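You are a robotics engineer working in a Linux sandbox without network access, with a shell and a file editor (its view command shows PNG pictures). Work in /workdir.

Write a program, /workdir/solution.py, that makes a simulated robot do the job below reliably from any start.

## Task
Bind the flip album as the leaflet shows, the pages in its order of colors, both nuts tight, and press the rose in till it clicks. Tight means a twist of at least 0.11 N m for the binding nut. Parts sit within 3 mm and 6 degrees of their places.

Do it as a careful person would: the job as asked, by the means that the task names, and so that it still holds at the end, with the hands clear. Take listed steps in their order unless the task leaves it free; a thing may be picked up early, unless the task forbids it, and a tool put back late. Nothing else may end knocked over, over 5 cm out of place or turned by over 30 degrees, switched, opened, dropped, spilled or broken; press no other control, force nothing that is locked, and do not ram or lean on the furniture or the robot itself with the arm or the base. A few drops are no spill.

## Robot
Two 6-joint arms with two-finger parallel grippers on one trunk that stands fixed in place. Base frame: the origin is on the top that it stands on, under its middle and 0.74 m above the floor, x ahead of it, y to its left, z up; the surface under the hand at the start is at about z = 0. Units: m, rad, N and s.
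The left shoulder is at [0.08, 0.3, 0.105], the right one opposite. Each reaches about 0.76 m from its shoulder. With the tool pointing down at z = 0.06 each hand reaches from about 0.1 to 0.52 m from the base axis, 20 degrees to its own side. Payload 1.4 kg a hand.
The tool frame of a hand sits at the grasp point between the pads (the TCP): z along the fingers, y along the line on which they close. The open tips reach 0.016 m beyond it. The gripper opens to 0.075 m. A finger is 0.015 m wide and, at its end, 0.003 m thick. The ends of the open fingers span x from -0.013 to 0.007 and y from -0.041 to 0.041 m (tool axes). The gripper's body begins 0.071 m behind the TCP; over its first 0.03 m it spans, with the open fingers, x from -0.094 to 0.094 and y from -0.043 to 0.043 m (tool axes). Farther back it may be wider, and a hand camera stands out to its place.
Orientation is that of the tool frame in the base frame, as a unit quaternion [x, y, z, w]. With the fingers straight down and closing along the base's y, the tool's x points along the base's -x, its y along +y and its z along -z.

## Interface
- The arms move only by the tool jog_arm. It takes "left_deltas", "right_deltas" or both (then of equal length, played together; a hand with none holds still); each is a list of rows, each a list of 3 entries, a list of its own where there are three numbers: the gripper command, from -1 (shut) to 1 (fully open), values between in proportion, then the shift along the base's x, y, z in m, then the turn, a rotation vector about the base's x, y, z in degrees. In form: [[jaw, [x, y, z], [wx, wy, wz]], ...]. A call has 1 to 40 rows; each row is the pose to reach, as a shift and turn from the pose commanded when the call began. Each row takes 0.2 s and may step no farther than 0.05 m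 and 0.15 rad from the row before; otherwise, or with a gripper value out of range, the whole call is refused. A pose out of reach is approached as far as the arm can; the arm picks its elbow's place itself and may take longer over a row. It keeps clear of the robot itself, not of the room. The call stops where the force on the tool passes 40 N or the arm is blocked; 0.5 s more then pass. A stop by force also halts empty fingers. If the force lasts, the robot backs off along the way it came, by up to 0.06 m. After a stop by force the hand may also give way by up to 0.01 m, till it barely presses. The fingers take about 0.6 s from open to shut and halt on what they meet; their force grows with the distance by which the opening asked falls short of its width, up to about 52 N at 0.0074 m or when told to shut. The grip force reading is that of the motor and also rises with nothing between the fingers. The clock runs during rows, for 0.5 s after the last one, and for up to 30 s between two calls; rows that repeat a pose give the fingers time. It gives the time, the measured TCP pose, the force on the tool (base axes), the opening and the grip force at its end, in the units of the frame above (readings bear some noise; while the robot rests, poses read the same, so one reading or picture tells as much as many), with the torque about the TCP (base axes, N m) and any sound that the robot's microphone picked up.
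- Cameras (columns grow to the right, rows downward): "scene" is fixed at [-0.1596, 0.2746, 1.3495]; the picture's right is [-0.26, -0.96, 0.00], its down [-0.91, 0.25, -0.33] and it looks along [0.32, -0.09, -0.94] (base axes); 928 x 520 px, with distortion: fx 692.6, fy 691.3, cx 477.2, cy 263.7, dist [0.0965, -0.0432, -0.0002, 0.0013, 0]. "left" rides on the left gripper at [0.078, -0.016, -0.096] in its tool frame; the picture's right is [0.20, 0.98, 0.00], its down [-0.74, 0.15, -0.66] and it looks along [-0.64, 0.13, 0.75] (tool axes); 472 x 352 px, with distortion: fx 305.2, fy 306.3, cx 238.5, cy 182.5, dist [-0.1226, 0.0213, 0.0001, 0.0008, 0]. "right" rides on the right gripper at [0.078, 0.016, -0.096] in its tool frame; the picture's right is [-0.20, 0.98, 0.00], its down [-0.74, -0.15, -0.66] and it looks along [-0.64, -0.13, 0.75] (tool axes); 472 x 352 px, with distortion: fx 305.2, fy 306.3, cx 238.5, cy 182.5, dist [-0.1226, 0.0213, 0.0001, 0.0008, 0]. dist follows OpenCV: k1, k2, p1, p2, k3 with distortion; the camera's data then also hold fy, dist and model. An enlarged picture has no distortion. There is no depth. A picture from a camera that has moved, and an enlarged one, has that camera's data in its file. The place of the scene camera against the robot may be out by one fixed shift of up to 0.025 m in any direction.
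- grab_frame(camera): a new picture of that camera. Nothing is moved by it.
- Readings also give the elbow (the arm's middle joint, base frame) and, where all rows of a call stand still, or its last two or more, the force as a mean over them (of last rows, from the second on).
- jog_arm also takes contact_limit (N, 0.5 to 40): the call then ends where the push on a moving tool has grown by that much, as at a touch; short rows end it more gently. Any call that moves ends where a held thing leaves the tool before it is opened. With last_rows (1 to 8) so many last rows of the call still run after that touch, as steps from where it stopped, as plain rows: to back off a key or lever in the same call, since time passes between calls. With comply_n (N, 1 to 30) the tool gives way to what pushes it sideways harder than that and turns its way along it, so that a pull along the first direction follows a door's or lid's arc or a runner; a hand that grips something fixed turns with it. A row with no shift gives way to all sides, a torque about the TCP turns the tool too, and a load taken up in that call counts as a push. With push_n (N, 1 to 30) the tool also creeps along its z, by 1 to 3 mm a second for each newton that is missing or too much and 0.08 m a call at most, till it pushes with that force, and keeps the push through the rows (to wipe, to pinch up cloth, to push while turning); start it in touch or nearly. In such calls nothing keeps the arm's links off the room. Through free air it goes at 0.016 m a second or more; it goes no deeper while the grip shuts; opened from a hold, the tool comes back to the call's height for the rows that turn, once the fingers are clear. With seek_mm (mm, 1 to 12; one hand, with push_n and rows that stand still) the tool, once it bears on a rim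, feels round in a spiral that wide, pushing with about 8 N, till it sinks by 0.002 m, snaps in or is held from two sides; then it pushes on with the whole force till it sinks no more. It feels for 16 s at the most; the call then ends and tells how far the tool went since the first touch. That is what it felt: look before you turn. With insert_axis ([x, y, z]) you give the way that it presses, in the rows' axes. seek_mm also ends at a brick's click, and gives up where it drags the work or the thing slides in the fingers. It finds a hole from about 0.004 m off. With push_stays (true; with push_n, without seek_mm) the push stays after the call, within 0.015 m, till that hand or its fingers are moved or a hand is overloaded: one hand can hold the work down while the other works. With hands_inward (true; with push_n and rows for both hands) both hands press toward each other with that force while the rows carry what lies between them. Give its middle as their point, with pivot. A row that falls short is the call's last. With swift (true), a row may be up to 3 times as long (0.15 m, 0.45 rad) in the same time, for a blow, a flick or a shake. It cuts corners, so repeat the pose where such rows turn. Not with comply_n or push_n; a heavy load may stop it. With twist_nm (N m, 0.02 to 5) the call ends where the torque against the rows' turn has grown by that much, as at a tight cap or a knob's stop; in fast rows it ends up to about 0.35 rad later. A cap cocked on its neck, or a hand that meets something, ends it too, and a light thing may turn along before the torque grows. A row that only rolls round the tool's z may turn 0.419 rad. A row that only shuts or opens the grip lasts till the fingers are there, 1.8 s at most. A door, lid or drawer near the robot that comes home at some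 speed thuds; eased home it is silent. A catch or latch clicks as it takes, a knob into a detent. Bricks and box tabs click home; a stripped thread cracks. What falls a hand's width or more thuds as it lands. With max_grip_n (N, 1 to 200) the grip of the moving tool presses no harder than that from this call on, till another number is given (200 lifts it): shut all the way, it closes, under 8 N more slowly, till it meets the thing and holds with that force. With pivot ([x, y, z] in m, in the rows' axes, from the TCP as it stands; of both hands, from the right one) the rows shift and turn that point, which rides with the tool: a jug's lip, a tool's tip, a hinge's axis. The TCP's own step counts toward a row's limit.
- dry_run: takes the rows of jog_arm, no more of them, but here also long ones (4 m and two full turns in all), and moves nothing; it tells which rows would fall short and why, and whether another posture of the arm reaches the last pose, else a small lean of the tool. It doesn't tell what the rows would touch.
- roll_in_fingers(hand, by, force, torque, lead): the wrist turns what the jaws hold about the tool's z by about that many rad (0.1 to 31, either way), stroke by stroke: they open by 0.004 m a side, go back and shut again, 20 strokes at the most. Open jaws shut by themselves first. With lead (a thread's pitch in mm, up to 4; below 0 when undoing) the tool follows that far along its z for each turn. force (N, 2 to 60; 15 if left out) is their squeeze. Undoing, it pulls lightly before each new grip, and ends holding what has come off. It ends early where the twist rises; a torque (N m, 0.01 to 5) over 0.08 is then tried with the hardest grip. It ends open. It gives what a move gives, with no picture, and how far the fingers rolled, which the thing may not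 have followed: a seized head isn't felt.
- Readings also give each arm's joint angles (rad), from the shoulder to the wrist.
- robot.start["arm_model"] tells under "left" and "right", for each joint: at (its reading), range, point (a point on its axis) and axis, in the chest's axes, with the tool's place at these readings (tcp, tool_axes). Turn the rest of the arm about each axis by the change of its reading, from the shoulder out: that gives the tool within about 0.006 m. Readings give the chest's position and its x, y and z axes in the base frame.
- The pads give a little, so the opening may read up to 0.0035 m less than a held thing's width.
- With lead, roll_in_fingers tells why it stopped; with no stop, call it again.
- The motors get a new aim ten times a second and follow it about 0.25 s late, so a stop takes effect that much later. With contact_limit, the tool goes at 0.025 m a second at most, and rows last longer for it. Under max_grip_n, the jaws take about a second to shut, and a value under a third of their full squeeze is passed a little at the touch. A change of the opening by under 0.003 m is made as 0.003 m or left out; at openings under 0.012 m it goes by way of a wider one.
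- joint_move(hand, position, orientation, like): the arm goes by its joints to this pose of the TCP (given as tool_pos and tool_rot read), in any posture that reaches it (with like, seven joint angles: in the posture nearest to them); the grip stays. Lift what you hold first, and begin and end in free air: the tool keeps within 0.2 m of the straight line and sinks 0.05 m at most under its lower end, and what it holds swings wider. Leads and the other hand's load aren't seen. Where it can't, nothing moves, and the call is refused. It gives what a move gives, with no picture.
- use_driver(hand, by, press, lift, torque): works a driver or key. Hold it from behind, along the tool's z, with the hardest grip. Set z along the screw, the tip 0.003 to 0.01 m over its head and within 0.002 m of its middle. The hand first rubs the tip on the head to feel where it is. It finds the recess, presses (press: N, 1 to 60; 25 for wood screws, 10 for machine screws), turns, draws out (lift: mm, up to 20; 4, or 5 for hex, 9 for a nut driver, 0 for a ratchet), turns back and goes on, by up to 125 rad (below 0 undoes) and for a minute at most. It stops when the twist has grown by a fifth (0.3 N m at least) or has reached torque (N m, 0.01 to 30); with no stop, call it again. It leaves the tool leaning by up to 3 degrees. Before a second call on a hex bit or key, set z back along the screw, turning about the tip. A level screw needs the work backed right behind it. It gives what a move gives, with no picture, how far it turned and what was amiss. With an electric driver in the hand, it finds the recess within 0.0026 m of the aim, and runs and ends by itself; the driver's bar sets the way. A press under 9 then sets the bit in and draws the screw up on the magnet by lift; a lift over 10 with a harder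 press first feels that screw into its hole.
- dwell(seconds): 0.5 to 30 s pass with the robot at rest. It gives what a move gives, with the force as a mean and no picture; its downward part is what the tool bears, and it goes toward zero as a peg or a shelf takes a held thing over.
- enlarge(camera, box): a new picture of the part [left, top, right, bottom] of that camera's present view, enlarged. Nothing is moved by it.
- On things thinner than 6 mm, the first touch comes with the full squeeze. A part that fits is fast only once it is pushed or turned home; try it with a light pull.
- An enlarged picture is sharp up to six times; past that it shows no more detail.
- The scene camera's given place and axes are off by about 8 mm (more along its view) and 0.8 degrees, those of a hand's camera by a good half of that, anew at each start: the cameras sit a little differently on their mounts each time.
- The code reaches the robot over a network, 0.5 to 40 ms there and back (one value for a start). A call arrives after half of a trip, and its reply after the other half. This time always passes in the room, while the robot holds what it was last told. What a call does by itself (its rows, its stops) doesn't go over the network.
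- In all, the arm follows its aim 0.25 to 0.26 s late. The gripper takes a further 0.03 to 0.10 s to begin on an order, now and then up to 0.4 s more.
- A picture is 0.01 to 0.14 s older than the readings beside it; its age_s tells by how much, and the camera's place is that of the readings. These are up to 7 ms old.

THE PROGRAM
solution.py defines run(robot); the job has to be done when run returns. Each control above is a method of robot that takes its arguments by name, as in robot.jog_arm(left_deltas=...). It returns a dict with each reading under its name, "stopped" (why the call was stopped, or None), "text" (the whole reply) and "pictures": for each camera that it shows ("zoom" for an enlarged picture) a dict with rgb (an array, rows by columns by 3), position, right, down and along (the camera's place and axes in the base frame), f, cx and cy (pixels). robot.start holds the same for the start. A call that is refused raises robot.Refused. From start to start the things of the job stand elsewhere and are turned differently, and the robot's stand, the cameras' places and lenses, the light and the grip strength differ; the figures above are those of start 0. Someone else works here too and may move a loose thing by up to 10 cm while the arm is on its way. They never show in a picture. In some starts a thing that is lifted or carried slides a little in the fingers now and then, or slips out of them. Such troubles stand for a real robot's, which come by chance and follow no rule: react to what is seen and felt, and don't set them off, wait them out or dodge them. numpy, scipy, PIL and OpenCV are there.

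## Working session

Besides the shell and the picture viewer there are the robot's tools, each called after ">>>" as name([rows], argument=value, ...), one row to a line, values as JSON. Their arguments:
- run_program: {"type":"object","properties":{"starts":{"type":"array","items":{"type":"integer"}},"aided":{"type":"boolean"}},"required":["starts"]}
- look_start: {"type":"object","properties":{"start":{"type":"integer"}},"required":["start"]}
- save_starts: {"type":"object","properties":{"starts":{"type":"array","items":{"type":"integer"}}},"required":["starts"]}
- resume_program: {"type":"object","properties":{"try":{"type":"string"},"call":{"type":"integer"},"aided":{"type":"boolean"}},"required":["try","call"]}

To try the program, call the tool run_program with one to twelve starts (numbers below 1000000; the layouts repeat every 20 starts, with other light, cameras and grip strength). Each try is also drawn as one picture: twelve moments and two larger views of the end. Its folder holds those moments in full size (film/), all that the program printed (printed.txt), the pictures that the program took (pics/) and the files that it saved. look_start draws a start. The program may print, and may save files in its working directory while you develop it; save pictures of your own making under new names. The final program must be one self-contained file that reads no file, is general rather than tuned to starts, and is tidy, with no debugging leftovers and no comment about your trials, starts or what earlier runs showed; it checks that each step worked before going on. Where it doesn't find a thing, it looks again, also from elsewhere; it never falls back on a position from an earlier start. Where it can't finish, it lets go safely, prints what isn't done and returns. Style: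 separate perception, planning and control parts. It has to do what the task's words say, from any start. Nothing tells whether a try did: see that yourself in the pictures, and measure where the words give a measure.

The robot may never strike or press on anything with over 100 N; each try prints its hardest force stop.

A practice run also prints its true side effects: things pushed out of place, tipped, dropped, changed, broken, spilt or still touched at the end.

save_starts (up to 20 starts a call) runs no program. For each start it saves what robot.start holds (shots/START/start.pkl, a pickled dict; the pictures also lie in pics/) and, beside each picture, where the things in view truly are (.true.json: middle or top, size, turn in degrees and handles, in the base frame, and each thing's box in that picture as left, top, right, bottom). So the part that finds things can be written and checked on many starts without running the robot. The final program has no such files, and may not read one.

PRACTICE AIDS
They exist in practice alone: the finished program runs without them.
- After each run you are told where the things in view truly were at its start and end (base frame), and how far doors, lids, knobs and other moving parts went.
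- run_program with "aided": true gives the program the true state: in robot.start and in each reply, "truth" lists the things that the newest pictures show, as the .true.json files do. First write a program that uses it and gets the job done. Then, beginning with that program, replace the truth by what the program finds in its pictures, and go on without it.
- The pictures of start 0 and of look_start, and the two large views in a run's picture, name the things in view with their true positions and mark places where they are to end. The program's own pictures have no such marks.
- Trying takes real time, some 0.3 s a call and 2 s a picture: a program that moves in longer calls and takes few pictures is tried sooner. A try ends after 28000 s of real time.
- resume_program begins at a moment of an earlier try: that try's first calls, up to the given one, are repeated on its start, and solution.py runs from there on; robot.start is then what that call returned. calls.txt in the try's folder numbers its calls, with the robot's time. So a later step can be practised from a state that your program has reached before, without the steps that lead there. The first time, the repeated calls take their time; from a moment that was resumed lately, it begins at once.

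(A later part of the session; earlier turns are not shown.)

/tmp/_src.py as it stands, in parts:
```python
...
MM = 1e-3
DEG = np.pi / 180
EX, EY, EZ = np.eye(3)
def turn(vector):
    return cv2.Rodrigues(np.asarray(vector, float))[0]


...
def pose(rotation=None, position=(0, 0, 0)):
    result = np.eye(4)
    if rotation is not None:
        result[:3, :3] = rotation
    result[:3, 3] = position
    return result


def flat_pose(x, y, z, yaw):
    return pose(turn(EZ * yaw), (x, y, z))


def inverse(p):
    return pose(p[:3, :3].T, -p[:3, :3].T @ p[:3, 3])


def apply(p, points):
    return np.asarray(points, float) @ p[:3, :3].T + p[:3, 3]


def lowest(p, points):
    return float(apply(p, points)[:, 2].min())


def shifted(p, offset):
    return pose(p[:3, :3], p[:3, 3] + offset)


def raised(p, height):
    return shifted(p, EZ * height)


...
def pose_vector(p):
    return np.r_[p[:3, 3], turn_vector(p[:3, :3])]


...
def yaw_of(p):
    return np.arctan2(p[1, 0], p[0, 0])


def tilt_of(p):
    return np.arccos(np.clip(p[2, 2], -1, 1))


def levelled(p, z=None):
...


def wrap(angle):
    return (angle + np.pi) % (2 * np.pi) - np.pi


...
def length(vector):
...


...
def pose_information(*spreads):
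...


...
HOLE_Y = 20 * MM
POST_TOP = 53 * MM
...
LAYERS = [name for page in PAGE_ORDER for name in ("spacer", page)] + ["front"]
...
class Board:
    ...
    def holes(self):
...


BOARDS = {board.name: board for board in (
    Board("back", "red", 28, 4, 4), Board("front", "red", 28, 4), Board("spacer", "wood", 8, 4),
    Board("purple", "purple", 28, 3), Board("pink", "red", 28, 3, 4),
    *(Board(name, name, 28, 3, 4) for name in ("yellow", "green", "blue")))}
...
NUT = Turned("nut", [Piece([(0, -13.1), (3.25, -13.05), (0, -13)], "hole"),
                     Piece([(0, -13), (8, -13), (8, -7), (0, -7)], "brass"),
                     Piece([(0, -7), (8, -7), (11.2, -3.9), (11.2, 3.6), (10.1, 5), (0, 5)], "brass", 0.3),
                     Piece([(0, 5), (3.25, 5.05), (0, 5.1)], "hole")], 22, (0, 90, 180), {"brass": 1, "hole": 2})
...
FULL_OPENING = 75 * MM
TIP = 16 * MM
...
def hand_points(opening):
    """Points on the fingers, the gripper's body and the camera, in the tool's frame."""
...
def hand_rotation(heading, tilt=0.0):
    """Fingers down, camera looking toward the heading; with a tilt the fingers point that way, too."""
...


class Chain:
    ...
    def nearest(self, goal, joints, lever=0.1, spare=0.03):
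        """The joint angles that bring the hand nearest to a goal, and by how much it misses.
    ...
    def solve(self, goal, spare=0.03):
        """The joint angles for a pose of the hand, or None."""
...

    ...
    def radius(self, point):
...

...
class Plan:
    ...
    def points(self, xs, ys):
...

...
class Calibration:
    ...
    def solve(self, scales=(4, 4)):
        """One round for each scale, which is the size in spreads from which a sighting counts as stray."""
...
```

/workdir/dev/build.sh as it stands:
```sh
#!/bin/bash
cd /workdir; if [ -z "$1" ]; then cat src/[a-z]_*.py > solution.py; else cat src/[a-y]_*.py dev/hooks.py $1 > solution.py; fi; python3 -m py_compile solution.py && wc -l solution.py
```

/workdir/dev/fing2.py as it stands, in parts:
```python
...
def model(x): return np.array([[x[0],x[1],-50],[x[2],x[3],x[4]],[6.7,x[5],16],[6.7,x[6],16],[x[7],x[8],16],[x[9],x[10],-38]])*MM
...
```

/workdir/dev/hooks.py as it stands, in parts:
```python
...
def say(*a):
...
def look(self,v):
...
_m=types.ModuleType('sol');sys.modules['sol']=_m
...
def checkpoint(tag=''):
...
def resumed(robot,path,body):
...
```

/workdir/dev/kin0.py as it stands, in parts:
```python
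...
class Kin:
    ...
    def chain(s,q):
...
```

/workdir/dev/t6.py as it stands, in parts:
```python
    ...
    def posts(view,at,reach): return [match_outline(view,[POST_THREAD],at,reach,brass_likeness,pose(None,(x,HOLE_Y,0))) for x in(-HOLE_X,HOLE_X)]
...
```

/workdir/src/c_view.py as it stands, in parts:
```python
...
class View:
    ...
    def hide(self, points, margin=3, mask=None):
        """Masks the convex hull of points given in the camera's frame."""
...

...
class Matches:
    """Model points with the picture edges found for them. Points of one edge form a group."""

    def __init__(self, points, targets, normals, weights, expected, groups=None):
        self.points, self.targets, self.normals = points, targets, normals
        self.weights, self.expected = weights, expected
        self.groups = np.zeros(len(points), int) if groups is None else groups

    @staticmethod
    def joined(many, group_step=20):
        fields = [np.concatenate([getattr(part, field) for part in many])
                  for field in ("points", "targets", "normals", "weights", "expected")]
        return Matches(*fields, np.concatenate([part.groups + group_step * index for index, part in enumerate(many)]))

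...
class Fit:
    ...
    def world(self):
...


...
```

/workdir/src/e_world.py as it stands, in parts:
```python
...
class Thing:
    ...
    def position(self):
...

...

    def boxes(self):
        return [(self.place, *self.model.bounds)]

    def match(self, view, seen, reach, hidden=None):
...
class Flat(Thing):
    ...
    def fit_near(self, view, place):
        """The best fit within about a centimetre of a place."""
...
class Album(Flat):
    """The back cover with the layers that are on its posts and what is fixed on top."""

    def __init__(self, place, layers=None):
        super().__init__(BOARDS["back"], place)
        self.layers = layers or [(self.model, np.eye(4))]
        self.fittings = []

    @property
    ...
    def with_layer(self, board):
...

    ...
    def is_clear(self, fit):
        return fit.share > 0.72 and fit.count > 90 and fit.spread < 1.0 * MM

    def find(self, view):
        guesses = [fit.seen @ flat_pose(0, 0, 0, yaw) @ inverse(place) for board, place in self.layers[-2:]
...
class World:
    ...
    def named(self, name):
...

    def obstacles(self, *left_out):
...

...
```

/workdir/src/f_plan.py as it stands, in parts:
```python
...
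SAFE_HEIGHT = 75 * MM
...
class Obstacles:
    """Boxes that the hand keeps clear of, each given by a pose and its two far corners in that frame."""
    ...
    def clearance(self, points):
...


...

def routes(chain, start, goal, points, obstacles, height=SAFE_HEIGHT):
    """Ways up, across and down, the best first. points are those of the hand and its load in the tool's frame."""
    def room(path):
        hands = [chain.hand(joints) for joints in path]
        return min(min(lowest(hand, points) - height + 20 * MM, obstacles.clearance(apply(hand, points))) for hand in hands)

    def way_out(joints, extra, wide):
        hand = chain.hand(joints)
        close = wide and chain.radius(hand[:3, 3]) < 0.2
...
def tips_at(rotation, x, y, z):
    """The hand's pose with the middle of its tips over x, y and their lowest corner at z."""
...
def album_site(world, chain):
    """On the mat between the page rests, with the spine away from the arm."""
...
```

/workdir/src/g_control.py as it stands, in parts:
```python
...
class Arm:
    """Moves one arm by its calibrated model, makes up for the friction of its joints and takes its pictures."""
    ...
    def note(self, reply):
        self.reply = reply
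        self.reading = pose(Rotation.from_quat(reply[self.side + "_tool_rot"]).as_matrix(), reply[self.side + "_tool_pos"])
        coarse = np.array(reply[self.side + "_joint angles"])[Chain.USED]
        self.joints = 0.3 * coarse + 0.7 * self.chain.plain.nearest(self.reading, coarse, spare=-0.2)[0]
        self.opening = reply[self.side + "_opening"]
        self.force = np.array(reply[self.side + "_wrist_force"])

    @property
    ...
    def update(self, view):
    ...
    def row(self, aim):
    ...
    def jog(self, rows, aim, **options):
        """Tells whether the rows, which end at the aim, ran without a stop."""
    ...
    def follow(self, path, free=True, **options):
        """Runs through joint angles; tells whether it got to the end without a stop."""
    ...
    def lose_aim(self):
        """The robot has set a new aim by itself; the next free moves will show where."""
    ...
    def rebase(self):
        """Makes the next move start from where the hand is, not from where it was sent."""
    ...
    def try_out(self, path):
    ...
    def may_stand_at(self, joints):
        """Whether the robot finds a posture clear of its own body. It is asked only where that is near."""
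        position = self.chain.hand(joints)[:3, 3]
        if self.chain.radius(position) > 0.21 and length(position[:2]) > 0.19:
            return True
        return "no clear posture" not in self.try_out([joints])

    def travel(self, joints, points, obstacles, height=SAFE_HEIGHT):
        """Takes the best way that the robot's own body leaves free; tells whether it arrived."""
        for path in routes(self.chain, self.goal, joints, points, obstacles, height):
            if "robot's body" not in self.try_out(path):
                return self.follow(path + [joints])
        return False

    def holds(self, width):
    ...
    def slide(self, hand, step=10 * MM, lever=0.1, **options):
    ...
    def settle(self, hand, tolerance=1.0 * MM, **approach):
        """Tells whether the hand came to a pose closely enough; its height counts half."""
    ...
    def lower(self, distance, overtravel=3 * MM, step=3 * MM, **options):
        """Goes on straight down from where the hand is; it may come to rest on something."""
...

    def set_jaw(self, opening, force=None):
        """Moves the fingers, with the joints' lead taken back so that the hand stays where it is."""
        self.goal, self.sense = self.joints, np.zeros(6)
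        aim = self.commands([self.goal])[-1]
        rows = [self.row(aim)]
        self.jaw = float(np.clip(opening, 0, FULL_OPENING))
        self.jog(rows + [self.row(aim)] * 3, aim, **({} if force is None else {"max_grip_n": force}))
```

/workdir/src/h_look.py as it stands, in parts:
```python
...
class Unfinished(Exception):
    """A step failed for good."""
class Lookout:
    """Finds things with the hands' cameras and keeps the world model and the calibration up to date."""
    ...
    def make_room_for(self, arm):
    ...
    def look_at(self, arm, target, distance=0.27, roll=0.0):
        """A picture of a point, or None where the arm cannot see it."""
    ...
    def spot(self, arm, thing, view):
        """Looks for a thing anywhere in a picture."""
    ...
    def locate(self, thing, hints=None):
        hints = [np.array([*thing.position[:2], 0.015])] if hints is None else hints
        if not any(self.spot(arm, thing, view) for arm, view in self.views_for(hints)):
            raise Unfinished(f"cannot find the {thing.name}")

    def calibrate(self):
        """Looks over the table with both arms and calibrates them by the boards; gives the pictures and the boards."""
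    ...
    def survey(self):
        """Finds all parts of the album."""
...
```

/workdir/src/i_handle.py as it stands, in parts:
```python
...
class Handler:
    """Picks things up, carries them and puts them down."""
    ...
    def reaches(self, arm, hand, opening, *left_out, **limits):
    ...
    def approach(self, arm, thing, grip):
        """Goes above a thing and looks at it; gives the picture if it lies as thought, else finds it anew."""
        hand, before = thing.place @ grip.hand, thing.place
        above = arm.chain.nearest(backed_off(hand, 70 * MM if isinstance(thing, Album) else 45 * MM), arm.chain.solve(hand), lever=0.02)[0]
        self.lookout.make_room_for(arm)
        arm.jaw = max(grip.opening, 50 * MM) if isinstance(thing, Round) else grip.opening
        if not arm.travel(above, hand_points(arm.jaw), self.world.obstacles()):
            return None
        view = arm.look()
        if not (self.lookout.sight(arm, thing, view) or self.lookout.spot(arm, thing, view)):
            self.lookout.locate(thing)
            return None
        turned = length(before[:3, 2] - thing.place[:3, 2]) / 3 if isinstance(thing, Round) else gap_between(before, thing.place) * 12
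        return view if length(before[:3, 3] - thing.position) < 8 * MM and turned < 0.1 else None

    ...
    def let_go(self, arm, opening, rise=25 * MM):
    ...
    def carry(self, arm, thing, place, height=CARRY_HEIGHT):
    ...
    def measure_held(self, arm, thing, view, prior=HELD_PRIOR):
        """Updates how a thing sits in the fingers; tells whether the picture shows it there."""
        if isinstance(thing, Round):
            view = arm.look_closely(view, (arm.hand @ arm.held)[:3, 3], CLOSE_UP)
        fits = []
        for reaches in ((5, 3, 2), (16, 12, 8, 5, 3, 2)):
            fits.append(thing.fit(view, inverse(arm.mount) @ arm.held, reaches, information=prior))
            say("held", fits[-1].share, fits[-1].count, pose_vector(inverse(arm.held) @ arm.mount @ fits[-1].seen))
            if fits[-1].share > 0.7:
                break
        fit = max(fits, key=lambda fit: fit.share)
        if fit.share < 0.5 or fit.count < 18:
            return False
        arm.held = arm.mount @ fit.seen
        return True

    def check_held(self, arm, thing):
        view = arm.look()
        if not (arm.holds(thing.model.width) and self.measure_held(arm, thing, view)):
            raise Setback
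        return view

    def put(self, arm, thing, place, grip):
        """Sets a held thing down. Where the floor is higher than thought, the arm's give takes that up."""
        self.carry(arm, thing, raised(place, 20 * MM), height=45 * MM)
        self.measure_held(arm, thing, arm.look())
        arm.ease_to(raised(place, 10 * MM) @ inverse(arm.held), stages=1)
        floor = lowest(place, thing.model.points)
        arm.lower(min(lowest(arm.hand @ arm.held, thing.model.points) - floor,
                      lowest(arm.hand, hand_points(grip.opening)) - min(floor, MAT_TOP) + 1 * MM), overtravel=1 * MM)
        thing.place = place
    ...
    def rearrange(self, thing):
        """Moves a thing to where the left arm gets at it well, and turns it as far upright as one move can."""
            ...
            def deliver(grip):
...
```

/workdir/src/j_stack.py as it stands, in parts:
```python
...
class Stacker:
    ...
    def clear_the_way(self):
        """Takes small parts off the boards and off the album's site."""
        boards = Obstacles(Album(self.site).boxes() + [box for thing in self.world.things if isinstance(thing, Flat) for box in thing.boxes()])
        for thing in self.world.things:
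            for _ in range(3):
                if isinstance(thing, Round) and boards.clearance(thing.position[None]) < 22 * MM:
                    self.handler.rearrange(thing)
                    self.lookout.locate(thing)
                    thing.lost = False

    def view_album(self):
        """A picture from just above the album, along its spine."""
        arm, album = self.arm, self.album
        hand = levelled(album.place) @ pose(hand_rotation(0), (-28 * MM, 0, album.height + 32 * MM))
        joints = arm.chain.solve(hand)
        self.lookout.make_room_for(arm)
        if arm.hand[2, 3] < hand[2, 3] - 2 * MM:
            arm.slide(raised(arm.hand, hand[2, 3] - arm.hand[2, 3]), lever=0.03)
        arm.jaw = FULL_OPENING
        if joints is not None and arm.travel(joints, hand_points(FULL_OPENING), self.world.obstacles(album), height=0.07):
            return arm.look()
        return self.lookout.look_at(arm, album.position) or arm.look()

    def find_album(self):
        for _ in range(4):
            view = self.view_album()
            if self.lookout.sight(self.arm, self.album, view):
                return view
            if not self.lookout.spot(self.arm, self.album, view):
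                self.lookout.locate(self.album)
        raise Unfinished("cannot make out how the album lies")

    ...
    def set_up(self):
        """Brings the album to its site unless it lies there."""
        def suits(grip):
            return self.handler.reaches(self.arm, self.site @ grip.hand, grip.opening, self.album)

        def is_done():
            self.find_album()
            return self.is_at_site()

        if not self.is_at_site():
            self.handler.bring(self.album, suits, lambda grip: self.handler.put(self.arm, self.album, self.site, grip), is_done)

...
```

```bash
cd /workdir && git init -q . 2>/dev/null; printf 'runs\nshots\nv\nstart0\nlooks\n*.pkl\n__pycache__\n' > .gitignore; git add -A src dev >/dev/null 2>&1; git -c user.name=x -c user.email=x@x commit -qm "before fastening" ; git rm -q --cached src/j_stack.py; mv src/j_stack.py old/j_stack.py
cat > src/j_place.py <<'E'
# ----------------------------------------------------------------------------------------------- the job

POSTS_PRIOR = pose_information(1.5 * MM, 1.5 * MM, 0.4 * MM, 0.1 * DEG, 0.1 * DEG, 0.4 * DEG)


class Workplace:
    """Keeps the album at its site on the mat, where the left arm works on it."""

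    def __init__(self, lookout):
        self.lookout, self.world, self.arm = lookout, lookout.world, lookout.arms[0]
        self.album = self.world.named("back")[0]
        self.site = album_site(self.world, self.arm.chain)
        self.handler = Handler(lookout, self.site[:3, 3])

    def is_in_the_way(self, thing):
        boards = Obstacles([box for other in self.world.things if isinstance(other, Flat) for box in other.boxes()])
        return (boards.clearance(apply(thing.place, thing.model.points)) < 1.5 * MM
                or Obstacles(Album(self.site).boxes()).clearance(thing.position[None]) < 28 * MM)

    def clear_the_way(self):
        """Takes small parts off the boards and off the album's site."""
        for thing in self.world.things:
            for _ in range(3):
                if isinstance(thing, Round) and self.is_in_the_way(thing):
                    self.handler.rearrange(thing)
                    self.lookout.locate(thing)

    def view_album(self):
        """A picture from just above the album, along its spine."""
        arm, album = self.arm, self.album
        hand = levelled(album.place) @ pose(hand_rotation(0), (-28 * MM, 0, album.height + 32 * MM))
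        joints = arm.chain.solve(hand)
        self.lookout.make_room_for(arm)
        if arm.hand[2, 3] < hand[2, 3] - 2 * MM:
            arm.slide(raised(arm.hand, hand[2, 3] - arm.hand[2, 3]), lever=0.03)
        arm.jaw = FULL_OPENING
        if joints is not None and arm.travel(joints, hand_points(FULL_OPENING), self.world.obstacles(album), height=0.07):
            return arm.look()
        return self.lookout.look_at(arm, album.position) or arm.look()

    def find_album(self):
        for _ in range(4):
            view = self.view_album()
            if self.lookout.sight(self.arm, self.album, view):
                return view
            if not self.lookout.spot(self.arm, self.album, view):
                self.lookout.locate(self.album)
        raise Unfinished("cannot make out how the album lies")

    def is_at_site(self):
        offset = pose_vector(inverse(self.site) @ self.album.place)
        return (length(offset[:2]) < 30 * MM and abs(offset[2]) < 3.5 * MM
                and length(offset[3:5]) < 4 * DEG and abs(offset[5]) < 20 * DEG)

    def set_up(self):
        """Brings the album to its site unless it lies there."""
        def suits(grip):
            return self.handler.reaches(self.arm, self.site @ grip.hand, grip.opening, self.album)

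        def is_done():
            self.find_album()
            return self.is_at_site()

        if not self.is_at_site():
            self.handler.bring(self.album, suits, lambda grip: self.handler.put(self.arm, self.album, self.site, grip), is_done)

    def check_posts(self, thing):
        """Measures a held thing, and corrects the album's place from what shows of it beside that."""
        view = self.handler.check_held(self.arm, thing)
        hidden = view.hidden.copy()
        view.hide(apply(inverse(self.arm.mount) @ self.arm.held, thing.model.points), 4, hidden)
        fit = self.album.fit(view, inverse(view.camera) @ self.album.place, (5, 3, 2), hidden, information=POSTS_PRIOR)
        say("posts", fit.share, fit.count, pose_vector(inverse(self.album.place) @ fit.world))
        if fit.count < 9 or fit.share < 0.28:
            raise Setback
        self.album.place = fit.world

    def was_delivered(self, thing):
        """Whether a thing was let go over the album. If not, the album is looked for and set up anew."""
        if length((thing.position - self.album.position)[:2]) < 70 * MM:
            return True
        self.find_album()
        self.set_up()
        return False

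    def view_with(self, expected):
        """Looks at the album as it should be now, and gives the picture."""
        view = self.view_album()
        if self.lookout.sight(self.arm, expected, view) or self.lookout.spot(self.arm, expected, view):
            self.album.place = expected.place
        return view

    def touch(self, point, heading=0.0):
        """Sets the tips of the shut fingers on a point of the album."""
        arm = self.arm
        hand = self.album.place @ tips_at(hand_rotation(heading), *point)
        arm.set_jaw(0)
        arm.settle(raised(hand, self.album.height + 8 * MM - point[2]), 1.5 * MM, stages=1)
        arm.lower(arm.hand[2, 3] - hand[2, 3], overtravel=3 * MM, step=4 * MM)


class Step:
    """A part of the job, done at the workplace."""

    def __init__(self, work):
        self.work, self.world, self.arm, self.album, self.handler = work, work.world, work.arm, work.album, work.handler


E
cat > src/k_stack.py <<'E'
class Stacking(Step):
    """Threads the boards onto the album's posts."""

    def seat_for(self, thing, grip):
        """How a board held with a grip is to lie in the album's frame, or None where the arm cannot do that."""
        album, seat = self.album, self.album.seat(thing.model, 0)
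        for way in [seat, seat @ flat_pose(0, 0, 0, np.pi)] if thing.name == "spacer" else [seat]:
            hand = raised(album.place @ way, album.top) @ grip.hand
            if self.handler.reaches(self.arm, hand, grip.opening, album, thing, lift=POST_TOP + 14 * MM - album.top):
                return way
        return None

    def thread(self, thing, grip):
        """Brings a held board onto the posts and lets it go just above its place."""
        arm, album, board, seat = self.arm, self.album, thing.model, self.seat_for(thing, grip)

        def over(z, y=0.0):
            return album.place @ shifted(seat, (0, y, z))

        def hole_heights():
            return apply(inverse(over(POST_TOP)) @ arm.hand @ arm.held, board.holes())[:, 2]

        def offs():
            return (apply(inverse(over(POST_TOP)) @ arm.hand @ arm.held, board.holes()) - board.holes()).ravel() * 1e3

        self.handler.carry(arm, thing, over(POST_TOP + 12 * MM, -45 * MM), SAFE_HEIGHT)
        for _ in range(5):
            self.work.check_posts(thing)
            arm.settle(over(POST_TOP + 4 * MM) @ inverse(arm.held), 0.7 * MM, stages=1)
            say("   hover", offs())
            arm.lower(hole_heights().max() + 7 * MM, overtravel=0)
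            self.handler.check_held(arm, thing, strictly=False)
            say("   in", offs())
            if hole_heights().max() < -3.8 * MM:
                break
            say("MISSED", thing.name)
            arm.slide(raised(arm.hand, 20 * MM), step=5 * MM)
            arm.slide(over(POST_TOP + 12 * MM, -45 * MM) @ inverse(arm.held))
        else:
            raise Setback
        floor = album.position[2] + album.top + (4.5 if board.name == "spacer" else 0.5) * MM
        arm.lower(lowest(arm.hand, hand_points(board.width)) - floor, overtravel=0, step=4 * MM)
        say("   down", offs() + np.tile([0, 0, POST_TOP - album.top], 2) * 1e3)
        arm.set_jaw(board.width + 10 * MM)
        thing.place, arm.held = over(album.top), None

    def is_stacked(self, thing):
        """Looks at the album; tells whether the board lies flat on it with the posts through its holes."""
        if not self.work.was_delivered(thing):
            return False
        for _ in range(3):
            stacked = self.album.with_layer(thing.model)
            view = self.work.view_with(stacked)
            seat = self.album.place @ stacked.layers[-1][1]
            fit = thing.fit_near(view, seat)
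            offsets = apply(inverse(seat) @ fit.world, thing.model.holes()) - thing.model.holes()
            say("layer", thing.name, fit.share, fit.count, offsets.ravel() * 1e3, tilt_of(fit.world) / DEG)
            if fit.share < 0.6 or np.abs(offsets[:, :2]).max() > 3 * MM:
                break
            if np.abs(offsets[:, 2]).max() < 2.5 * MM:
                return True
            say("PRESS", thing.name)
            self.work.touch((-8 * MM, HOLE_Y, stacked.top))
        thing.lost = True
        return False

    def stack(self, name):
        thing = max(self.world.named(name), key=lambda thing: thing.position[1])
        self.work.set_up()
        self.handler.bring(thing, lambda grip: self.seat_for(thing, grip) is not None,
                           lambda grip: self.thread(thing, grip), lambda: self.is_stacked(thing))
        self.album.layers = self.album.with_layer(thing.model).layers
        self.world.things.remove(thing)


E
cat > src/l_nuts.py <<'E'
class Fitting(Step):
    """Brings a round part to its seat on top of the album. foot is where its lowest point is to be."""

    def seat_for(self, thing, grip, foot):
        """How a part held with a grip is to stand in the album's frame, or None where the arm cannot do that."""
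        if grip.pitch > 38 * DEG:
            return None
        bearing = self.arm.chain.bearing(apply(self.album.place, foot)) - yaw_of(self.album.place)
        for swing in sorted(range(-105, 106, 15), key=lambda swing: abs(swing + 60)):
            seat = flat_pose(*(foot - EZ * thing.model.foot), bearing + swing * DEG + np.pi - yaw_of(grip.hand))
            if self.handler.reaches(self.arm, raised(self.album.place @ seat @ grip.hand, 2 * MM), thing.model.width + 6 * MM,
                                    thing, lift=25 * MM, room=1 * MM):
                return seat
        return None

    def hover(self, thing, seat, height):
        """Measures a held part and the album, then holds the part that high above a seat."""
        self.handler.carry(self.arm, thing, raised(self.album.place @ seat, height + 18 * MM), SAFE_HEIGHT)
        self.work.check_posts(thing)
        foot = pose(None, EZ * thing.model.foot)
        goal, held = self.album.place @ seat @ foot, self.arm.held @ foot
        hand = pose(goal[:3, :3] @ held[:3, :3].T) if tilt_of(self.arm.hand @ held) > 4 * DEG else pose(self.arm.hand[:3, :3])
        self.arm.settle(shifted(hand, goal[:3, 3] + EZ * height - apply(hand, held[:3, 3])), 0.6 * MM, stages=1)
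        say("   hover", self.foot_offset(thing, seat) * 1e3)

    def foot_offset(self, thing, seat):
        foot = EZ * thing.model.foot
        return apply(inverse(self.album.place) @ self.arm.hand @ self.arm.held, foot) - apply(seat, foot)

    def release(self, thing, seat):
        thing.place = self.album.place @ seat
        self.handler.let_go(self.arm, thing.model.width + 7 * MM)

    def is_seated(self, thing, foot):
        """Looks at the album; tells whether the part stands upright at its seat."""
        if not self.work.was_delivered(thing):
            return False
        seat = pose(None, foot - EZ * thing.model.foot)
        view = self.work.view_with(self.album.with_fitting(thing.model, seat))
        thing.place = goal = self.album.place @ seat
        seen = self.work.lookout.sight(self.arm, thing, view)
        say("seated", thing.name, seen, (thing.position - goal[:3, 3]) * 1e3, tilt_of(thing.place) / DEG)
        thing.lost = not seen or length(thing.position - goal[:3, 3]) > 6 * MM or tilt_of(thing.place) > 15 * DEG
        return not thing.lost

    def bring(self, thing, foot, deliver):
        self.work.set_up()
        self.handler.bring(thing, lambda grip: self.seat_for(thing, grip, foot) is not None,
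                           lambda grip: deliver(thing, self.seat_for(thing, grip, foot)), lambda: self.is_seated(thing, foot))
        self.album.fittings.append((thing.model, pose(None, foot - EZ * thing.model.foot)))
        self.world.things.remove(thing)


class Screwing(Fitting):
    """Puts a nut on a post and screws it down. The hand presses on it meanwhile, so that the album cannot turn along."""

    THREAD_START = 47.5 * MM
    HALF_WAY = 45 * MM
    SWING = 2.05
    OPENING = 38 * MM
    PUSH = 22
    TIGHT = 0.19
    ALBUM_PRIOR = pose_information(3 * MM, 3 * MM, 1 * MM, 0.2 * DEG, 0.2 * DEG, 5 * DEG)

    def drop_on_post(self, nut, seat):
        for _ in range(3):
            self.hover(nut, seat, POST_TOP + 3 * MM - self.THREAD_START)
            self.arm.lower(self.foot_offset(nut, seat)[2], overtravel=1 * MM, step=2 * MM)
            say("   in", self.foot_offset(nut, seat) * 1e3, self.arm.force)
            if self.foot_offset(nut, seat)[2] < 2.5 * MM:
                return self.release(nut, seat)
            say("MISSED", nut.name)
            self.arm.slide(raised(self.arm.hand, 20 * MM), step=5 * MM)
        raise Setback

    def stroke_start(self, hole):
        head = apply(self.album.place, hole + EZ * (self.HALF_WAY - NUT.foot))
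        return pose(hand_rotation(self.arm.chain.bearing(head) + self.SWING), head + EZ * (TIP - 5 * MM))

    def take_nut(self, hole):
        """Winds the wrist back, looks where the album lies and grips the nut; tells whether it is between the fingers."""
        arm, album = self.arm, self.album
        joints = arm.chain.solve(raised(self.stroke_start(hole), 22 * MM))
        arm.jaw = self.OPENING
        if joints is None or not arm.travel(joints, hand_points(arm.jaw), self.world.obstacles(album), height=0.07):
            return False
        view = arm.look()
        fit = album.fit(view, inverse(view.camera) @ album.place, (10, 7, 5, 3, 2), information=self.ALBUM_PRIOR)
        say("album", fit.share, fit.count, pose_vector(inverse(album.place) @ fit.world), nut_truth(arm.robot))
        if fit.share < 0.6 or fit.spread > 1.0 * MM:
            return False
        album.place = fit.world
        hand = self.stroke_start(hole)
        if not arm.settle(raised(hand, 13 * MM), 1.5 * MM, stages=1, run_up=5 * MM):
            return False
        arm.lower(arm.hand[2, 3] - hand[2, 3], overtravel=1.5 * MM)
        say("   off", pose_vector(inverse(hand) @ arm.hand))
        checkpoint("stroke")
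        arm.set_jaw(0, 200)
        return arm.holds(NUT.width)

    def stroke(self, hole, twists):
        """Turns the gripped nut till the wrist is at its end or the nut is tight, and tells which. Notes the twists felt."""
        arm = self.arm
        head = apply(self.album.place, hole)
        axis = apply(inverse(arm.hand), np.r_[head[:2], arm.hand[2, 3]]) * (1, 0, 1)
        arm.press(self.PUSH, 1.2)
        while True:
            left = wrap(yaw_of(arm.hand) - np.pi - arm.chain.bearing(head)) + self.SWING
            idle = np.median(twists) if len(twists) > 3 else 0.08
            twist = twists[-1] - idle if twists else 0
            if twist > self.TIGHT and twists[-2] - idle > self.TIGHT / 2:
                return True
            if left < 0.12:
                return False
            ok = arm.roll(axis, min(left, 1.05 if twist < 0.07 else 0.17), push_n=self.PUSH, twist_nm=0.15)
            twists.append(arm.torque[2])
            say("   roll", ok, left, "tw", twists[-1], idle, arm.force, arm.opening, (arm.hand[2, 3] - self.stroke_start(hole)[2, 3]) * 1e3)

    def screw_down(self, hole):
        arm, twists = self.arm, []
        for _ in range(18):
            holding = self.take_nut(hole)
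            tight = holding and self.stroke(hole, twists)
            if holding:
                arm.stop_pressing()
                say("   eased", arm.force, (arm.hand[2, 3] - self.stroke_start(hole)[2, 3]) * 1e3)
            arm.set_jaw(self.OPENING)
            say("   open", arm.force, (arm.hand[2, 3] - self.stroke_start(hole)[2, 3]) * 1e3)
            arm.slide(raised(arm.hand, max(self.stroke_start(hole)[2, 3] + 22 * MM - arm.hand[2, 3], 0)), step=6 * MM)
            if tight:
                return
            if not holding:
                self.work.find_album()
                self.work.set_up()
        raise Unfinished("a nut does not get tight")

    def fasten(self, hole):
        nut = min(self.world.named("nut"), key=lambda nut: self.arm.chain.radius(nut.position))
        self.bring(nut, hole + EZ * self.THREAD_START, self.drop_on_post)
        checkpoint("nut on")
        self.screw_down(hole)


E
cat > src/y_job.py <<'E'
class Job:
    def __init__(self, robot):
        self.arms = [Arm(robot, "left"), Arm(robot, "right")]
        self.lookout = Lookout(self.arms, World())

    def bind(self):
        self.lookout.survey()
        self.work = Workplace(self.lookout)
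        checkpoint("surveyed")
        self.work.clear_the_way()
        self.go_on()

    def go_on(self):
        work = self.work
        for name in LAYERS[len(work.album.layers) - 1:]:
            checkpoint(name)
            Stacking(work).stack(name)
        for hole in work.album.model.holes()[len(work.album.fittings):]:
            checkpoint("nut")
            Screwing(work).fasten(hole)
        checkpoint("rose")
        work.find_album()
        say(nut_truth(work.arm.robot))
E
python3 - <<'E'
def sub(path,a,b,n=1):
    s=open(path).read();assert s.count(a)>=1,(path,a);assert n!=1 or s.count(a)==1,(path,a,s.count(a));open(path,'w').write(s.replace(a,b))
sub('src/e_world.py','''    def __init__(self, place, layers=None):
        super().__init__(BOARDS["back"], place)
        self.layers = layers or [(self.model, np.eye(4))]
        self.fittings = []
''','''    def __init__(self, place, layers=None, fittings=None):
        super().__init__(BOARDS["back"], place)
        self.layers, self.fittings = layers or [(self.model, np.eye(4))], fittings or []
''')
sub('src/e_world.py','''    def boxes(self):
        low, high = self.model.bounds
        panel''','''    def with_fitting(self, part, place):
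        return Album(self.place, self.layers, self.fittings + [(part, place)])

    def boxes(self):
        low, high = self.model.bounds
        panel''')
sub('src/e_world.py','''        return fit.share > 0.72 and fit.count > 90 and fit.spread < 1.0 * MM

''','''        on_posts = fit.matches.expected & (fit.matches.groups < 2 * Matches.GROUP_STEP)
        return fit.share > 0.72 and fit.count > 90 and fit.spread < 1.0 * MM and fit.good[on_posts].sum() >= 0.3 * on_posts.sum()

''')
sub('src/c_view.py','''    def __init__(self, points, targets, normals, weights, expected, groups=None):''','''    GROUP_STEP = 20

    def __init__(self, points, targets, normals, weights, expected, groups=None):''')
sub('src/c_view.py','def joined(many, group_step=20):','def joined(many, group_step=GROUP_STEP):')
sub('src/f_plan.py','''def routes(chain''','''def roll_about(chain, joints, axis, angle):
    """Joint angles that turn the hand clockwise about the vertical through a point given in its own frame."""
    hand, path = chain.hand(joints), [joints]
    point = apply(hand, axis)
    for part in np.linspace(0, angle, int(angle / 0.13) + 2)[1:]:
        rotation = turn(-EZ * part)
        path.append(chain.nearest(pose(rotation, point - rotation @ point) @ hand, path[-1], spare=0.015)[0])
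    return path[1:]


def routes(chain''')
sub('src/g_control.py','''        self.force = np.array(reply[self.side + "_wrist_force"])
''','''        self.force, self.torque = (np.array(reply[self.side + name]) for name in ("_wrist_force", "_wrist_torque"))
''')
sub('src/g_control.py','''    def set_jaw(self''','''    def roll(self, axis, angle, **options):
        """Turns clockwise about the vertical through a point of the hand, then stands still for a steady reading."""
        self.rebase()
        path = roll_about(self.chain, self.joints, axis, angle)
        return self.follow(path + path[-1:] * 3, free=False, **options)

    def press(self, force, seconds, **options):
        """Pushes along the fingers. The robot moves its aim for that, and leaves it there."""
        return self.jog([self.row(self.aim)] * round(seconds / 0.2), self.aim, push_n=force, **options)

    def stop_pressing(self):
        self.press(1, 1.6)
        self.lose_aim()

    def set_jaw(self''')
sub('src/i_handle.py','''        arm.held = arm.mount @ fit.seen
        return True

    def check_held(self, arm, thing):
        view = arm.look()
        if not (arm.holds(thing.model.width) and self.measure_held(arm, thing, view)):
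            raise Setback
        return view
''','''        held = arm.mount @ fit.seen
        if isinstance(thing, Round):
            # The outline of a small part tells little about its distance, which is therefore left to the prior.
            sight, axes = held[:3, 3] - arm.mount[:3, 3], arm.held[:3, :3]
            weights = axes @ (prior.diagonal()[:3] * (1, 0, 1) * (sight @ axes))
            held = shifted(held, -sight * ((held - arm.held)[:3, 3] @ weights) / (sight @ weights))
            say("   moved", pose_vector(inverse(arm.held) @ held))
        arm.held = held
        return True

    def check_held(self, arm, thing, strictly=True):
        """Gives a picture of a held thing, and measures that. Strictly, the picture has to show it."""
        view = arm.look()
        if not (arm.holds(thing.model.width) and (self.measure_held(arm, thing, view) or not strictly)):
            raise Setback
        return view
''')
sub('src/i_handle.py','''                self.lookout.locate(thing)
                thing.lost = False
''','''                self.lookout.locate(thing)
''')
sub('src/h_look.py','''            raise Unfinished(f"cannot find the {thing.name}")
''','''            raise Unfinished(f"cannot find the {thing.name}")
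        thing.lost = False
''')
E
cat >> dev/hooks.py <<'E'
def nut_truth(r):
    B=[t for t in r.truth if t['name']=='back cover']
    if not B: return ''
    B=B[0];s='album %s %d t%d'%(B['centre'][:2],B['yaw'],B['tilt'])
    for t in sorted(r.truth,key=lambda t:-t['centre'][0]):
        if t['name'] in('binding nut','paper rose') and t['foot_top_z'][0]>.04:
            d=turn(-EZ*B['yaw']*DEG)@(np.array(t['centre'])-B['centre'])*1e3
            s+=' | %s (%.0f %.0f) z%.0f rel %d t%d'%(t['name'][-4:],d[0],d[1],t['foot_top_z'][0]*1e3,(t['yaw']-B['yaw'])%360,t['tilt'])
    return s
E
cat > dev/n5.py <<'E'
class Stacker: pass
_m.Stacker=Stacker
def body(job):
    for a in job.arms:
        for c in (a.chain,a.chain.plain): c.high=c.high-c.SAG_RESERVE
    job.work=Workplace.__new__(Workplace);job.work.__dict__.update(job.stacker.__dict__);del job.stacker
    job.go_on()
def run(robot): resumed(robot,'/workdir/runs/024_start12/state_718.pkl',body)
E
dev/build.sh dev/n5.py && python3 dev/lint.py
```

```text
2359 solution.py
unknown attrs ['ModuleType', 'Pickler', 'Unpickler', 'WeakSet', '__dict__', 'as_matrix', 'as_rotvec', 'dry_run', 'enlarge', 'flush', 'format_exc', 'from_matrix', 'from_quat', 'grab_frame', 'islice', 'jog_arm', 'lru_cache', 'modules', 'product', 'stacker', 'write']
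unused ['guarded', 'run', 'bind', 'persistent_id', 'persistent_load', 'ROSE_HOLE', 'PICS']bash: git: command not found
bash: git: command not found
```

```bash
cd /workdir && rm -f .gitignore && mkdir -p bak && cp -r src bak/src_01 && ls src
```

```text
a_geometry.py
b_parts.py
b_robot.py
c_view.py
d_boards.py
d_turned.py
e_calibration.py
e_world.py
f_plan.py
g_control.py
h_look.py
i_handle.py
j_place.py
k_stack.py
l_nuts.py
y_job.py
```

>>> resume_program(try="024_start12", call=718, aided=true)

```text
start 12: the program ran to its end; ended at 836 s after 14 calls; force stops 0; side effects: none; picture: runs/034_start12/film.png
truly, at the start (base frame, m): back cover middle [0.278, 0.164, 0.033], turned -72.0 degrees; spacer strip middle [0.443, 0.248, 0.017], turned -1.0 degrees; album page middle [0.342, -0.025, 0.019], turned -91.0 degrees; spacer strip middle [0.442, 0.205, 0.017], turned -1.0 degrees; album page middle [0.264, 0.347, 0.019], turned -91.0 degrees; spacer strip middle [0.441, 0.162, 0.017], turned -1.0 degrees; album page middle [0.428, -0.027, 0.019], turned -91.0 degrees; spacer strip middle [0.44, 0.119, 0.017], turned -1.0 degrees; album page middle [0.436, 0.343, 0.019], turned -91.0 degrees; spacer strip middle [0.439, 0.076, 0.017], turned -1.0 degrees; album page middle [0.256, -0.023, 0.017], turned -91.0 degrees; front cover middle [0.35, 0.349, 0.017], turned -91.0 degrees; binding nut middle [0.313, -0.169, 0.015], turned -33.0 degrees; binding nut middle [0.207, -0.183, 0.015], turned -75.0 degrees; paper rose middle [0.336, 0.432, 0.016], turned -133.0 degrees; page rest middle [0.35, 0.349, 0.011], turned -91.0 degrees
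truly, at the end (base frame, m): back cover middle [0.277, 0.167, 0.033], turned -123.0 degrees; spacer strip middle [0.294, 0.156, 0.012], turned -124.0 degrees; album page middle [0.275, 0.163, 0.017], turned -123.0 degrees; spacer strip middle [0.294, 0.156, 0.019], turned -123.0 degrees; album page middle [0.275, 0.163, 0.024], turned -123.0 degrees; spacer strip middle [0.294, 0.156, 0.026], turned -123.0 degrees; album page middle [0.275, 0.163, 0.031], turned -123.0 degrees; spacer strip middle [0.294, 0.156, 0.033], turned -123.0 degrees; album page middle [0.275, 0.163, 0.038], turned -123.0 degrees; spacer strip middle [0.294, 0.156, 0.04], turned -123.0 degrees; album page middle [0.275, 0.163, 0.043], turned -123.0 degrees; front cover middle [0.277, 0.166, 0.047], turned -123.0 degrees; binding nut middle [0.313, -0.169, 0.015], turned -33.0 degrees; paper rose middle [0.371, 0.486, 0.016], turned 56.0 degrees; page rest middle [0.342, -0.021, 0.011], turned -91.0 degrees; spacer rest middle [0.441, 0.171, 0.011], turned -91.0 degrees
1857, in attempt
    grip = self.pick(arm, thing, suits)
  File "solution.py", line 1778, in pick
    raise Unfinished(f"could not pick up the {thing.name}")
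sol.Unfinished: could not pick up the nut
```

```bash
cd /workdir && cat runs/034_start12/log.txt | cut -c1-250 | head -40; tail -20 runs/034_start12/calls.txt | cut -c1-200; head -30 runs/025_start12/log.txt | cut -c1-200;  head -30 runs/026_start12/log.txt | cut -c1-200
```

```text
c718 == checkpoint nut
c719    dry left hand would fall short: row 14, 15, 16 (row 14: the arm would meet the other arm; short by 0.006 m and 0.017 rad; no clear posture reaches the last pose from here; it does with the tool turned by [-0.052, -0.262, 0.017] rad about the 
c720 !! jog_arm None {'left hand out of reach, approached as far as the arm can': 'row 14 (row 14: the arm would meet the other arm; short by 0.004 m and 0.017 rad)'}
c721    dry left hand would fall short: row 1, 2, 3 (row 1: the arm would meet the other arm; short by 0.006 m and 0.017 rad; no clear posture reaches the last pose from here; it does with the tool turned by [-0.07, -0.262, 0.017] rad about the base 
c722 !! jog_arm None {'left hand out of reach, approached as far as the arm can': 'row 1 (row 1: the arm would meet the other arm; short by 0.009 m and 0.017 rad)'}
c723    dry left hand would fall short: row 1, 2, 3, 4, 5 (row 1: the arm would meet the other arm; short by 0.002 m and 0.087 rad; no clear posture reaches the last pose from here; it does with the tool turned by [-0.175, -0.192, 0.0] rad about the 
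c724 !! jog_arm None {'left hand out of reach, approached as far as the arm can': 'row 1 (row 1: the arm would meet the other arm; short by 0.004 m and 0.087 rad)'}
c725    dry left hand would fall short: row 1, 2, 3, 4, 5 (row 1: the arm would meet the other arm; short by 0.002 m and 0.087 rad; no clear posture reaches the last pose from here; it does with the tool turned by [-0.175, -0.192, 0.0] rad about the 
c726 !! jog_arm None {'left hand out of reach, approached as far as the arm can': 'row 1 (row 1: the arm would meet the other arm; short by 0.004 m and 0.087 rad)'}
c727    dry left hand would fall short: row 1, 2, 3, 4, 5, 6, 7, 8, 9, 10, 11, 12, 13, 14, 15, 16, 17, 18, 19, 20 (row 1: the arm would meet the other arm; short by 0.008 m and 0.157 rad; another posture of the arm reaches the last pose)
c728 !! jog_arm None {'left hand out of reach, approached as far as the arm can': 'row 1 (row 1: the arm would meet the other arm; short by 0.005 m and 0.105 rad)'}
c729    dry left hand would fall short: row 1, 2, 3, 4, 5, 6, 7, 8, 9, 10, 11, 12, 13, 14, 15, 16, 17, 18, 19, 20 (row 1: the arm would meet the other arm; short by 0.009 m and 0.175 rad; another posture of the arm reaches the last pose)
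c730 !! jog_arm None {'left hand out of reach, approached as far as the arm can': 'row 1 (row 1: the arm would meet the other arm; short by 0.006 m and 0.122 rad)'}
c731    dry left hand would fall short: row 2, 3, 4, 16 (row 2: the arm would meet the other arm; short by 0.012 m and 0.244 rad; another posture of the arm reaches the last pose)
c732 !! jog_arm None {'left hand out of reach, approached as far as the arm can': 'row 3 (row 3: the arm would meet the other arm; short by 0.006 m and 0.14 rad)'}
c732 Traceback (most recent call last):
  File "solution.py", line 2338, in resumed
    try: body(job)
         ~~~~^^^^^
  File "solution.py", line 2358, in body
    job.go_on()
    ~~~~~~~~~^^
  File "solution.py", line 2266, in go_on
    Screwing(work).fasten(hole)
    ~~~~~~~~~~~~~~~~~~~~~^^^^^^
  File "solution.py", line 2242, in fasten
    self.bring(nut, hole + EZ * self.THREAD_START, self.drop_on_post)
    ~~~~~~~~~~^^^^^^^^^^^^^^^^^^^^^^^^^^^^^^^^^^^^^^^^^^^^^^^^^^^^^^^
  File "solution.py", line 2150, in bring
    self.handler.bring(thing, lambda grip: self.seat_for(thing, grip, foot) is not None,
    ~~~~~~~~~~~~~~~~~~^^^^^^^^^^^^^^^^^^^^^^^^^^^^^^^^^^^^^^^^^^^^^^^^^^^^^^^^^^^^^^^^^^
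                       lambda grip: deliver(thing, self.seat_for(thing, grip, foot)), lambda: self.is_seated(thing, foot))
                       ^^^^^^^^^^^^^^^^^^^^^^^^^^^^^^^^^^^^^^^^^^^^^^^^^^^^^^^^^^^^^^^^^^^^^^^^^^^^^^^^^^^^^^^^^^^^^^^^^^^
  File "solution.py", line 1913, in bring
    if not self.attempt(self.left, thing, suits, deliver):
           ~~~~~~~~~~~~^^^^^^^^^^^^^^^^^^^^^^^^^^^^^^^^^^
  File "solution.py", line 1857, in attempt
    grip = self.pick(arm, thing, suits)
  File "solution.py", line 1778, in pick
    raise Unfinished(f"could not pick up the {thing.name}")
713 822.3 s jog_arm
714 823.8 s jog_arm
715 825.0 s jog_arm
716 825.0 s dry_run
717 826.1 s jog_arm
718 826.1 s grab_frame
719 826.4 s dry_run
720 829.7 s jog_arm
721 829.9 s dry_run
722 830.6 s jog_arm
723 830.9 s dry_run
724 831.6 s jog_arm
725 832.0 s dry_run
726 832.7 s jog_arm
727 833.0 s dry_run
728 833.8 s jog_arm
729 834.2 s dry_run
730 834.9 s jog_arm
731 835.3 s dry_run
732 836.4 s jog_arm
c729 close nut 0.9778 52 0.7634 [0.294 -0.1717 0.0184] 0.6086 5.292
c737 grip nut 0 0.0215 11.8 (-1.1 -0.9 -0.4 | 0.0 -0.3 0.1)
c739 held 0.9722 40 (-0.1 -0.1 0.2 | -0.0 0.5 -0.0)
c741 rearrange nut right [0.14 -0.08 0.0131] 0 0
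c741 SETBACK nut 0.0215 [0.2962 -0.1722 0.0354]
c747 held 0.9744 40 (-0.1 0.0 0.1 | -0.1 -0.2 -0.0)
c762 close nut 0.08602 8 -1 [0.2846 -0.1933 0.0105] 90.91 -0.7744
c766 close nut 0.9762 56 0.8019 [0.3188 -0.1098 0.0188] 0.4545 5.747
c771 close nut 0.9472 52 0.7698 [0.3184 -0.1103 0.0183] 0.6215 5.203
c776 grip nut 0 0.0211 9.6 (0.3 0.0 -0.1 | -0.0 -0.1 0.1)
c778 held 1 41 (-0.4 -0.1 0.1 | 0.0 0.3 -0.0)
c780 rearrange nut right [0.14 -0.08 0.0131] 0 0
c780 SETBACK nut 0.0211 [0.319 -0.1101 0.0313]
c786 held 0.9487 39 (0.1 0.0 -0.1 | 0.1 0.0 -0.0)
c798 close nut 0.9229 50 0.8072 [0.3181 -0.1139 0.0193] 0.5288 6.188
c802 close nut 1 54 0.7774 [0.321 -0.1112 0.0185] 0.7709 5.397
c806 !! jog_arm None {'left hand out of reach, approached as far as the arm can': 'row 1 (row 1: joint 4 at its end (1 is at the shoulder); short by 0.005 m and 0.035 rad)'}
c809 grip nut 2.618 0 0.1 (8.0 23.8 -16.1 | -3.3 1.7 -0.0)
c811 !! jog_arm None {'left hand out of reach, approached as far as the arm can': 'row 2 (row 2: joint 4 at its end (1 is at the shoulder); short by 0.005 m and 0.017 rad)'}
c884 Traceback (most recent call last):
  File "solution.py", line 2115, in resumed
    try: body(job)
         ~~~~^^^^^
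  File "solution.py", line 2128, in body
    h.bring(nut,suits,deliver,lambda:True)
    ~~~~~~~^^^^^^^^^^^^^^^^^^^^^^^^^^^^^^^
  File "solution.py", line 1867, in bring
    if not self.attempt(self.left, thing, suits, deliver):
           ~~~~~~~~~~~~^^^^^^^^^^^^^^^^^^^^^^^^^^^^^^^^^^
  File "solution.py", line 1810, in attempt
c728 close nut 0.9785 53 0.7469 [0.2939 -0.1721 0.0186] 0.4117 5.487
c732 grip nut 0 0.0215 11.3 (1.8 -0.4 -0.7 | 0.0 0.1 0.1)
c734 held 0.9487 40 (-0.1 -0.1 -0.0 | 0.2 0.5 -0.0)
c735 rearrange nut right [0.2 0.06 0.0131] 0 0
c739 held 0.8974 38 (-0.3 0.1 0.4 | -0.0 -0.0 -0.0)
c750 close nut 0.7056 42 0.8355 [0.1997 0.0625 0.0123] 4.16 -1.249
c756 close nut 0.9778 52 0.7629 [0.2021 0.0561 0.0188] 0.3528 5.747
c760 close nut 0.9659 51 0.7796 [0.202 0.0559 0.0183] 0.5838 5.152
c765 grip nut 0 0.0215 10.6 (0.6 1.0 0.1 | 0.1 0.3 -0.1)
c767 held 1 40 (-0.0 0.4 0.2 | 0.2 0.3 0.0)
c768 == checkpoint nut held
c768 Traceback (most recent call last):
  File "solution.py", line 2121, in resumed
    try: body(job)
         ~~~~^^^^^
  File "solution.py", line 2136, in body
    h.bring(nut,suits,deliver,lambda:True)
    ~~~~~~~^^^^^^^^^^^^^^^^^^^^^^^^^^^^^^^
  File "solution.py", line 1871, in bring
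    if not self.attempt(self.left, thing, suits, deliver):
           ~~~~~~~~~~~~^^^^^^^^^^^^^^^^^^^^^^^^^^^^^^^^^^
  File "solution.py", line 1820, in attempt
    step()
    ~~~~^^
  File "solution.py", line 1818, in <lambda>
    for step in (lambda: deliver(grip), lambda: self.put(arm, thing, origin, grip)):
                         ~~~~~~~^^^^^^
  File "solution.py", line 2135, in deliver
    raise Unfinished('stop')
sol.Unfinished: stop
```

```bash
cd /workdir && cat > dev/ed.py <<'E'
def sub(path,a,b,n=1):
    s=open('/workdir/'+path).read();assert s.count(a)>=1,(path,a);assert n!=1 or s.count(a)==1,(path,a,s.count(a));open('/workdir/'+path,'w').write(s.replace(a,b))
E
python3 - <<'E'
import sys;sys.path.insert(0,'dev')
from ed import sub
sub('src/g_control.py','''        """Whether the robot finds a posture clear of its own body. It is asked only where that is near."""
        position = self.chain.hand(joints)[:3, 3]
        if self.chain.radius(position) > 0.21 and length(position[:2]) > 0.19:
''','''        """Whether the hand stays clear of the other arm's parking place and of the body. Near that, the robot is asked."""
        hand = self.chain.hand(joints)
        if (apply(hand, hand_points(FULL_OPENING))[:, 1] * np.sign(self.chain.points[0, 1])).min() < -0.195:
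            return False
        if self.chain.radius(hand[:3, 3]) > 0.21 and length(hand[:2, 3]) > 0.19:
''')
sub('src/g_control.py','''            if "robot's body" not in self.try_out(path):''','''            if "would meet" not in self.try_out(path):''')
E
grep -h "would meet" runs/*/log.txt | grep -o "would meet[a-z' ]*" | sort | uniq -c; dev/build.sh dev/n5.py
```

```text
     14 would meet the other arm
     33 would meet the robot's body
2361 solution.py
```

>>> resume_program(try="024_start12", call=718, aided=true)

```text
start 12: the program ran to its end; ended at 1162 s after 570 calls; force stops 0; side effects: none; picture: runs/035_start12/film.png
truly, at the start (base frame, m): back cover middle [0.278, 0.164, 0.033], turned -72.0 degrees; spacer strip middle [0.443, 0.248, 0.017], turned -1.0 degrees; album page middle [0.342, -0.025, 0.019], turned -91.0 degrees; spacer strip middle [0.442, 0.205, 0.017], turned -1.0 degrees; album page middle [0.264, 0.347, 0.019], turned -91.0 degrees; spacer strip middle [0.441, 0.162, 0.017], turned -1.0 degrees; album page middle [0.428, -0.027, 0.019], turned -91.0 degrees; spacer strip middle [0.44, 0.119, 0.017], turned -1.0 degrees; album page middle [0.436, 0.343, 0.019], turned -91.0 degrees; spacer strip middle [0.439, 0.076, 0.017], turned -1.0 degrees; album page middle [0.256, -0.023, 0.017], turned -91.0 degrees; front cover middle [0.35, 0.349, 0.017], turned -91.0 degrees; binding nut middle [0.313, -0.169, 0.015], turned -33.0 degrees; binding nut middle [0.207, -0.183, 0.015], turned -75.0 degrees; paper rose middle [0.336, 0.432, 0.016], turned -133.0 degrees; page rest middle [0.35, 0.349, 0.011], turned -91.0 degrees
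truly, at the end (base frame, m): back cover middle [0.296, 0.15, 0.033], turned -87.0 degrees; album page middle [0.296, 0.145, 0.017], turned -87.0 degrees; album page middle [0.296, 0.145, 0.024], turned -87.0 degrees; album page middle [0.296, 0.146, 0.031], turned -87.0 degrees; album page middle [0.296, 0.146, 0.038], turned -87.0 degrees; album page middle [0.295, 0.146, 0.043], turned -88.0 degrees; front cover middle [0.295, 0.15, 0.047], turned -87.0 degrees; binding nut middle [0.313, -0.169, 0.015], turned -33.0 degrees; binding nut middle [0.314, 0.196, 0.063], turned -48.0 degrees; paper rose middle [0.371, 0.486, 0.016], turned 56.0 degrees; page rest middle [0.35, 0.349, 0.011], turned -91.0 degrees; spacer rest middle [0.441, 0.171, 0.011], turned -91.0 degrees; project board middle [0.481, 0.161, 0.003], turned -91.0 degrees; rose holder middle [0.313, 0.48, 0.013], turned -91.0 degrees; leaflet middle [0.661, 0.157, 0.139], turned -91.0 degrees; page rest middle [0.342, -0.021, 0.011], turned -91.0 degrees
ring
    self.lookout.locate(thing)
    ~~~~~~~~~~~~~~~~~~~^^^^^^^
  File "solution.py", line 1674, in locate
    raise Unfinished(f"cannot find the {thing.name}")
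sol.Unfinished: cannot find the nut
```

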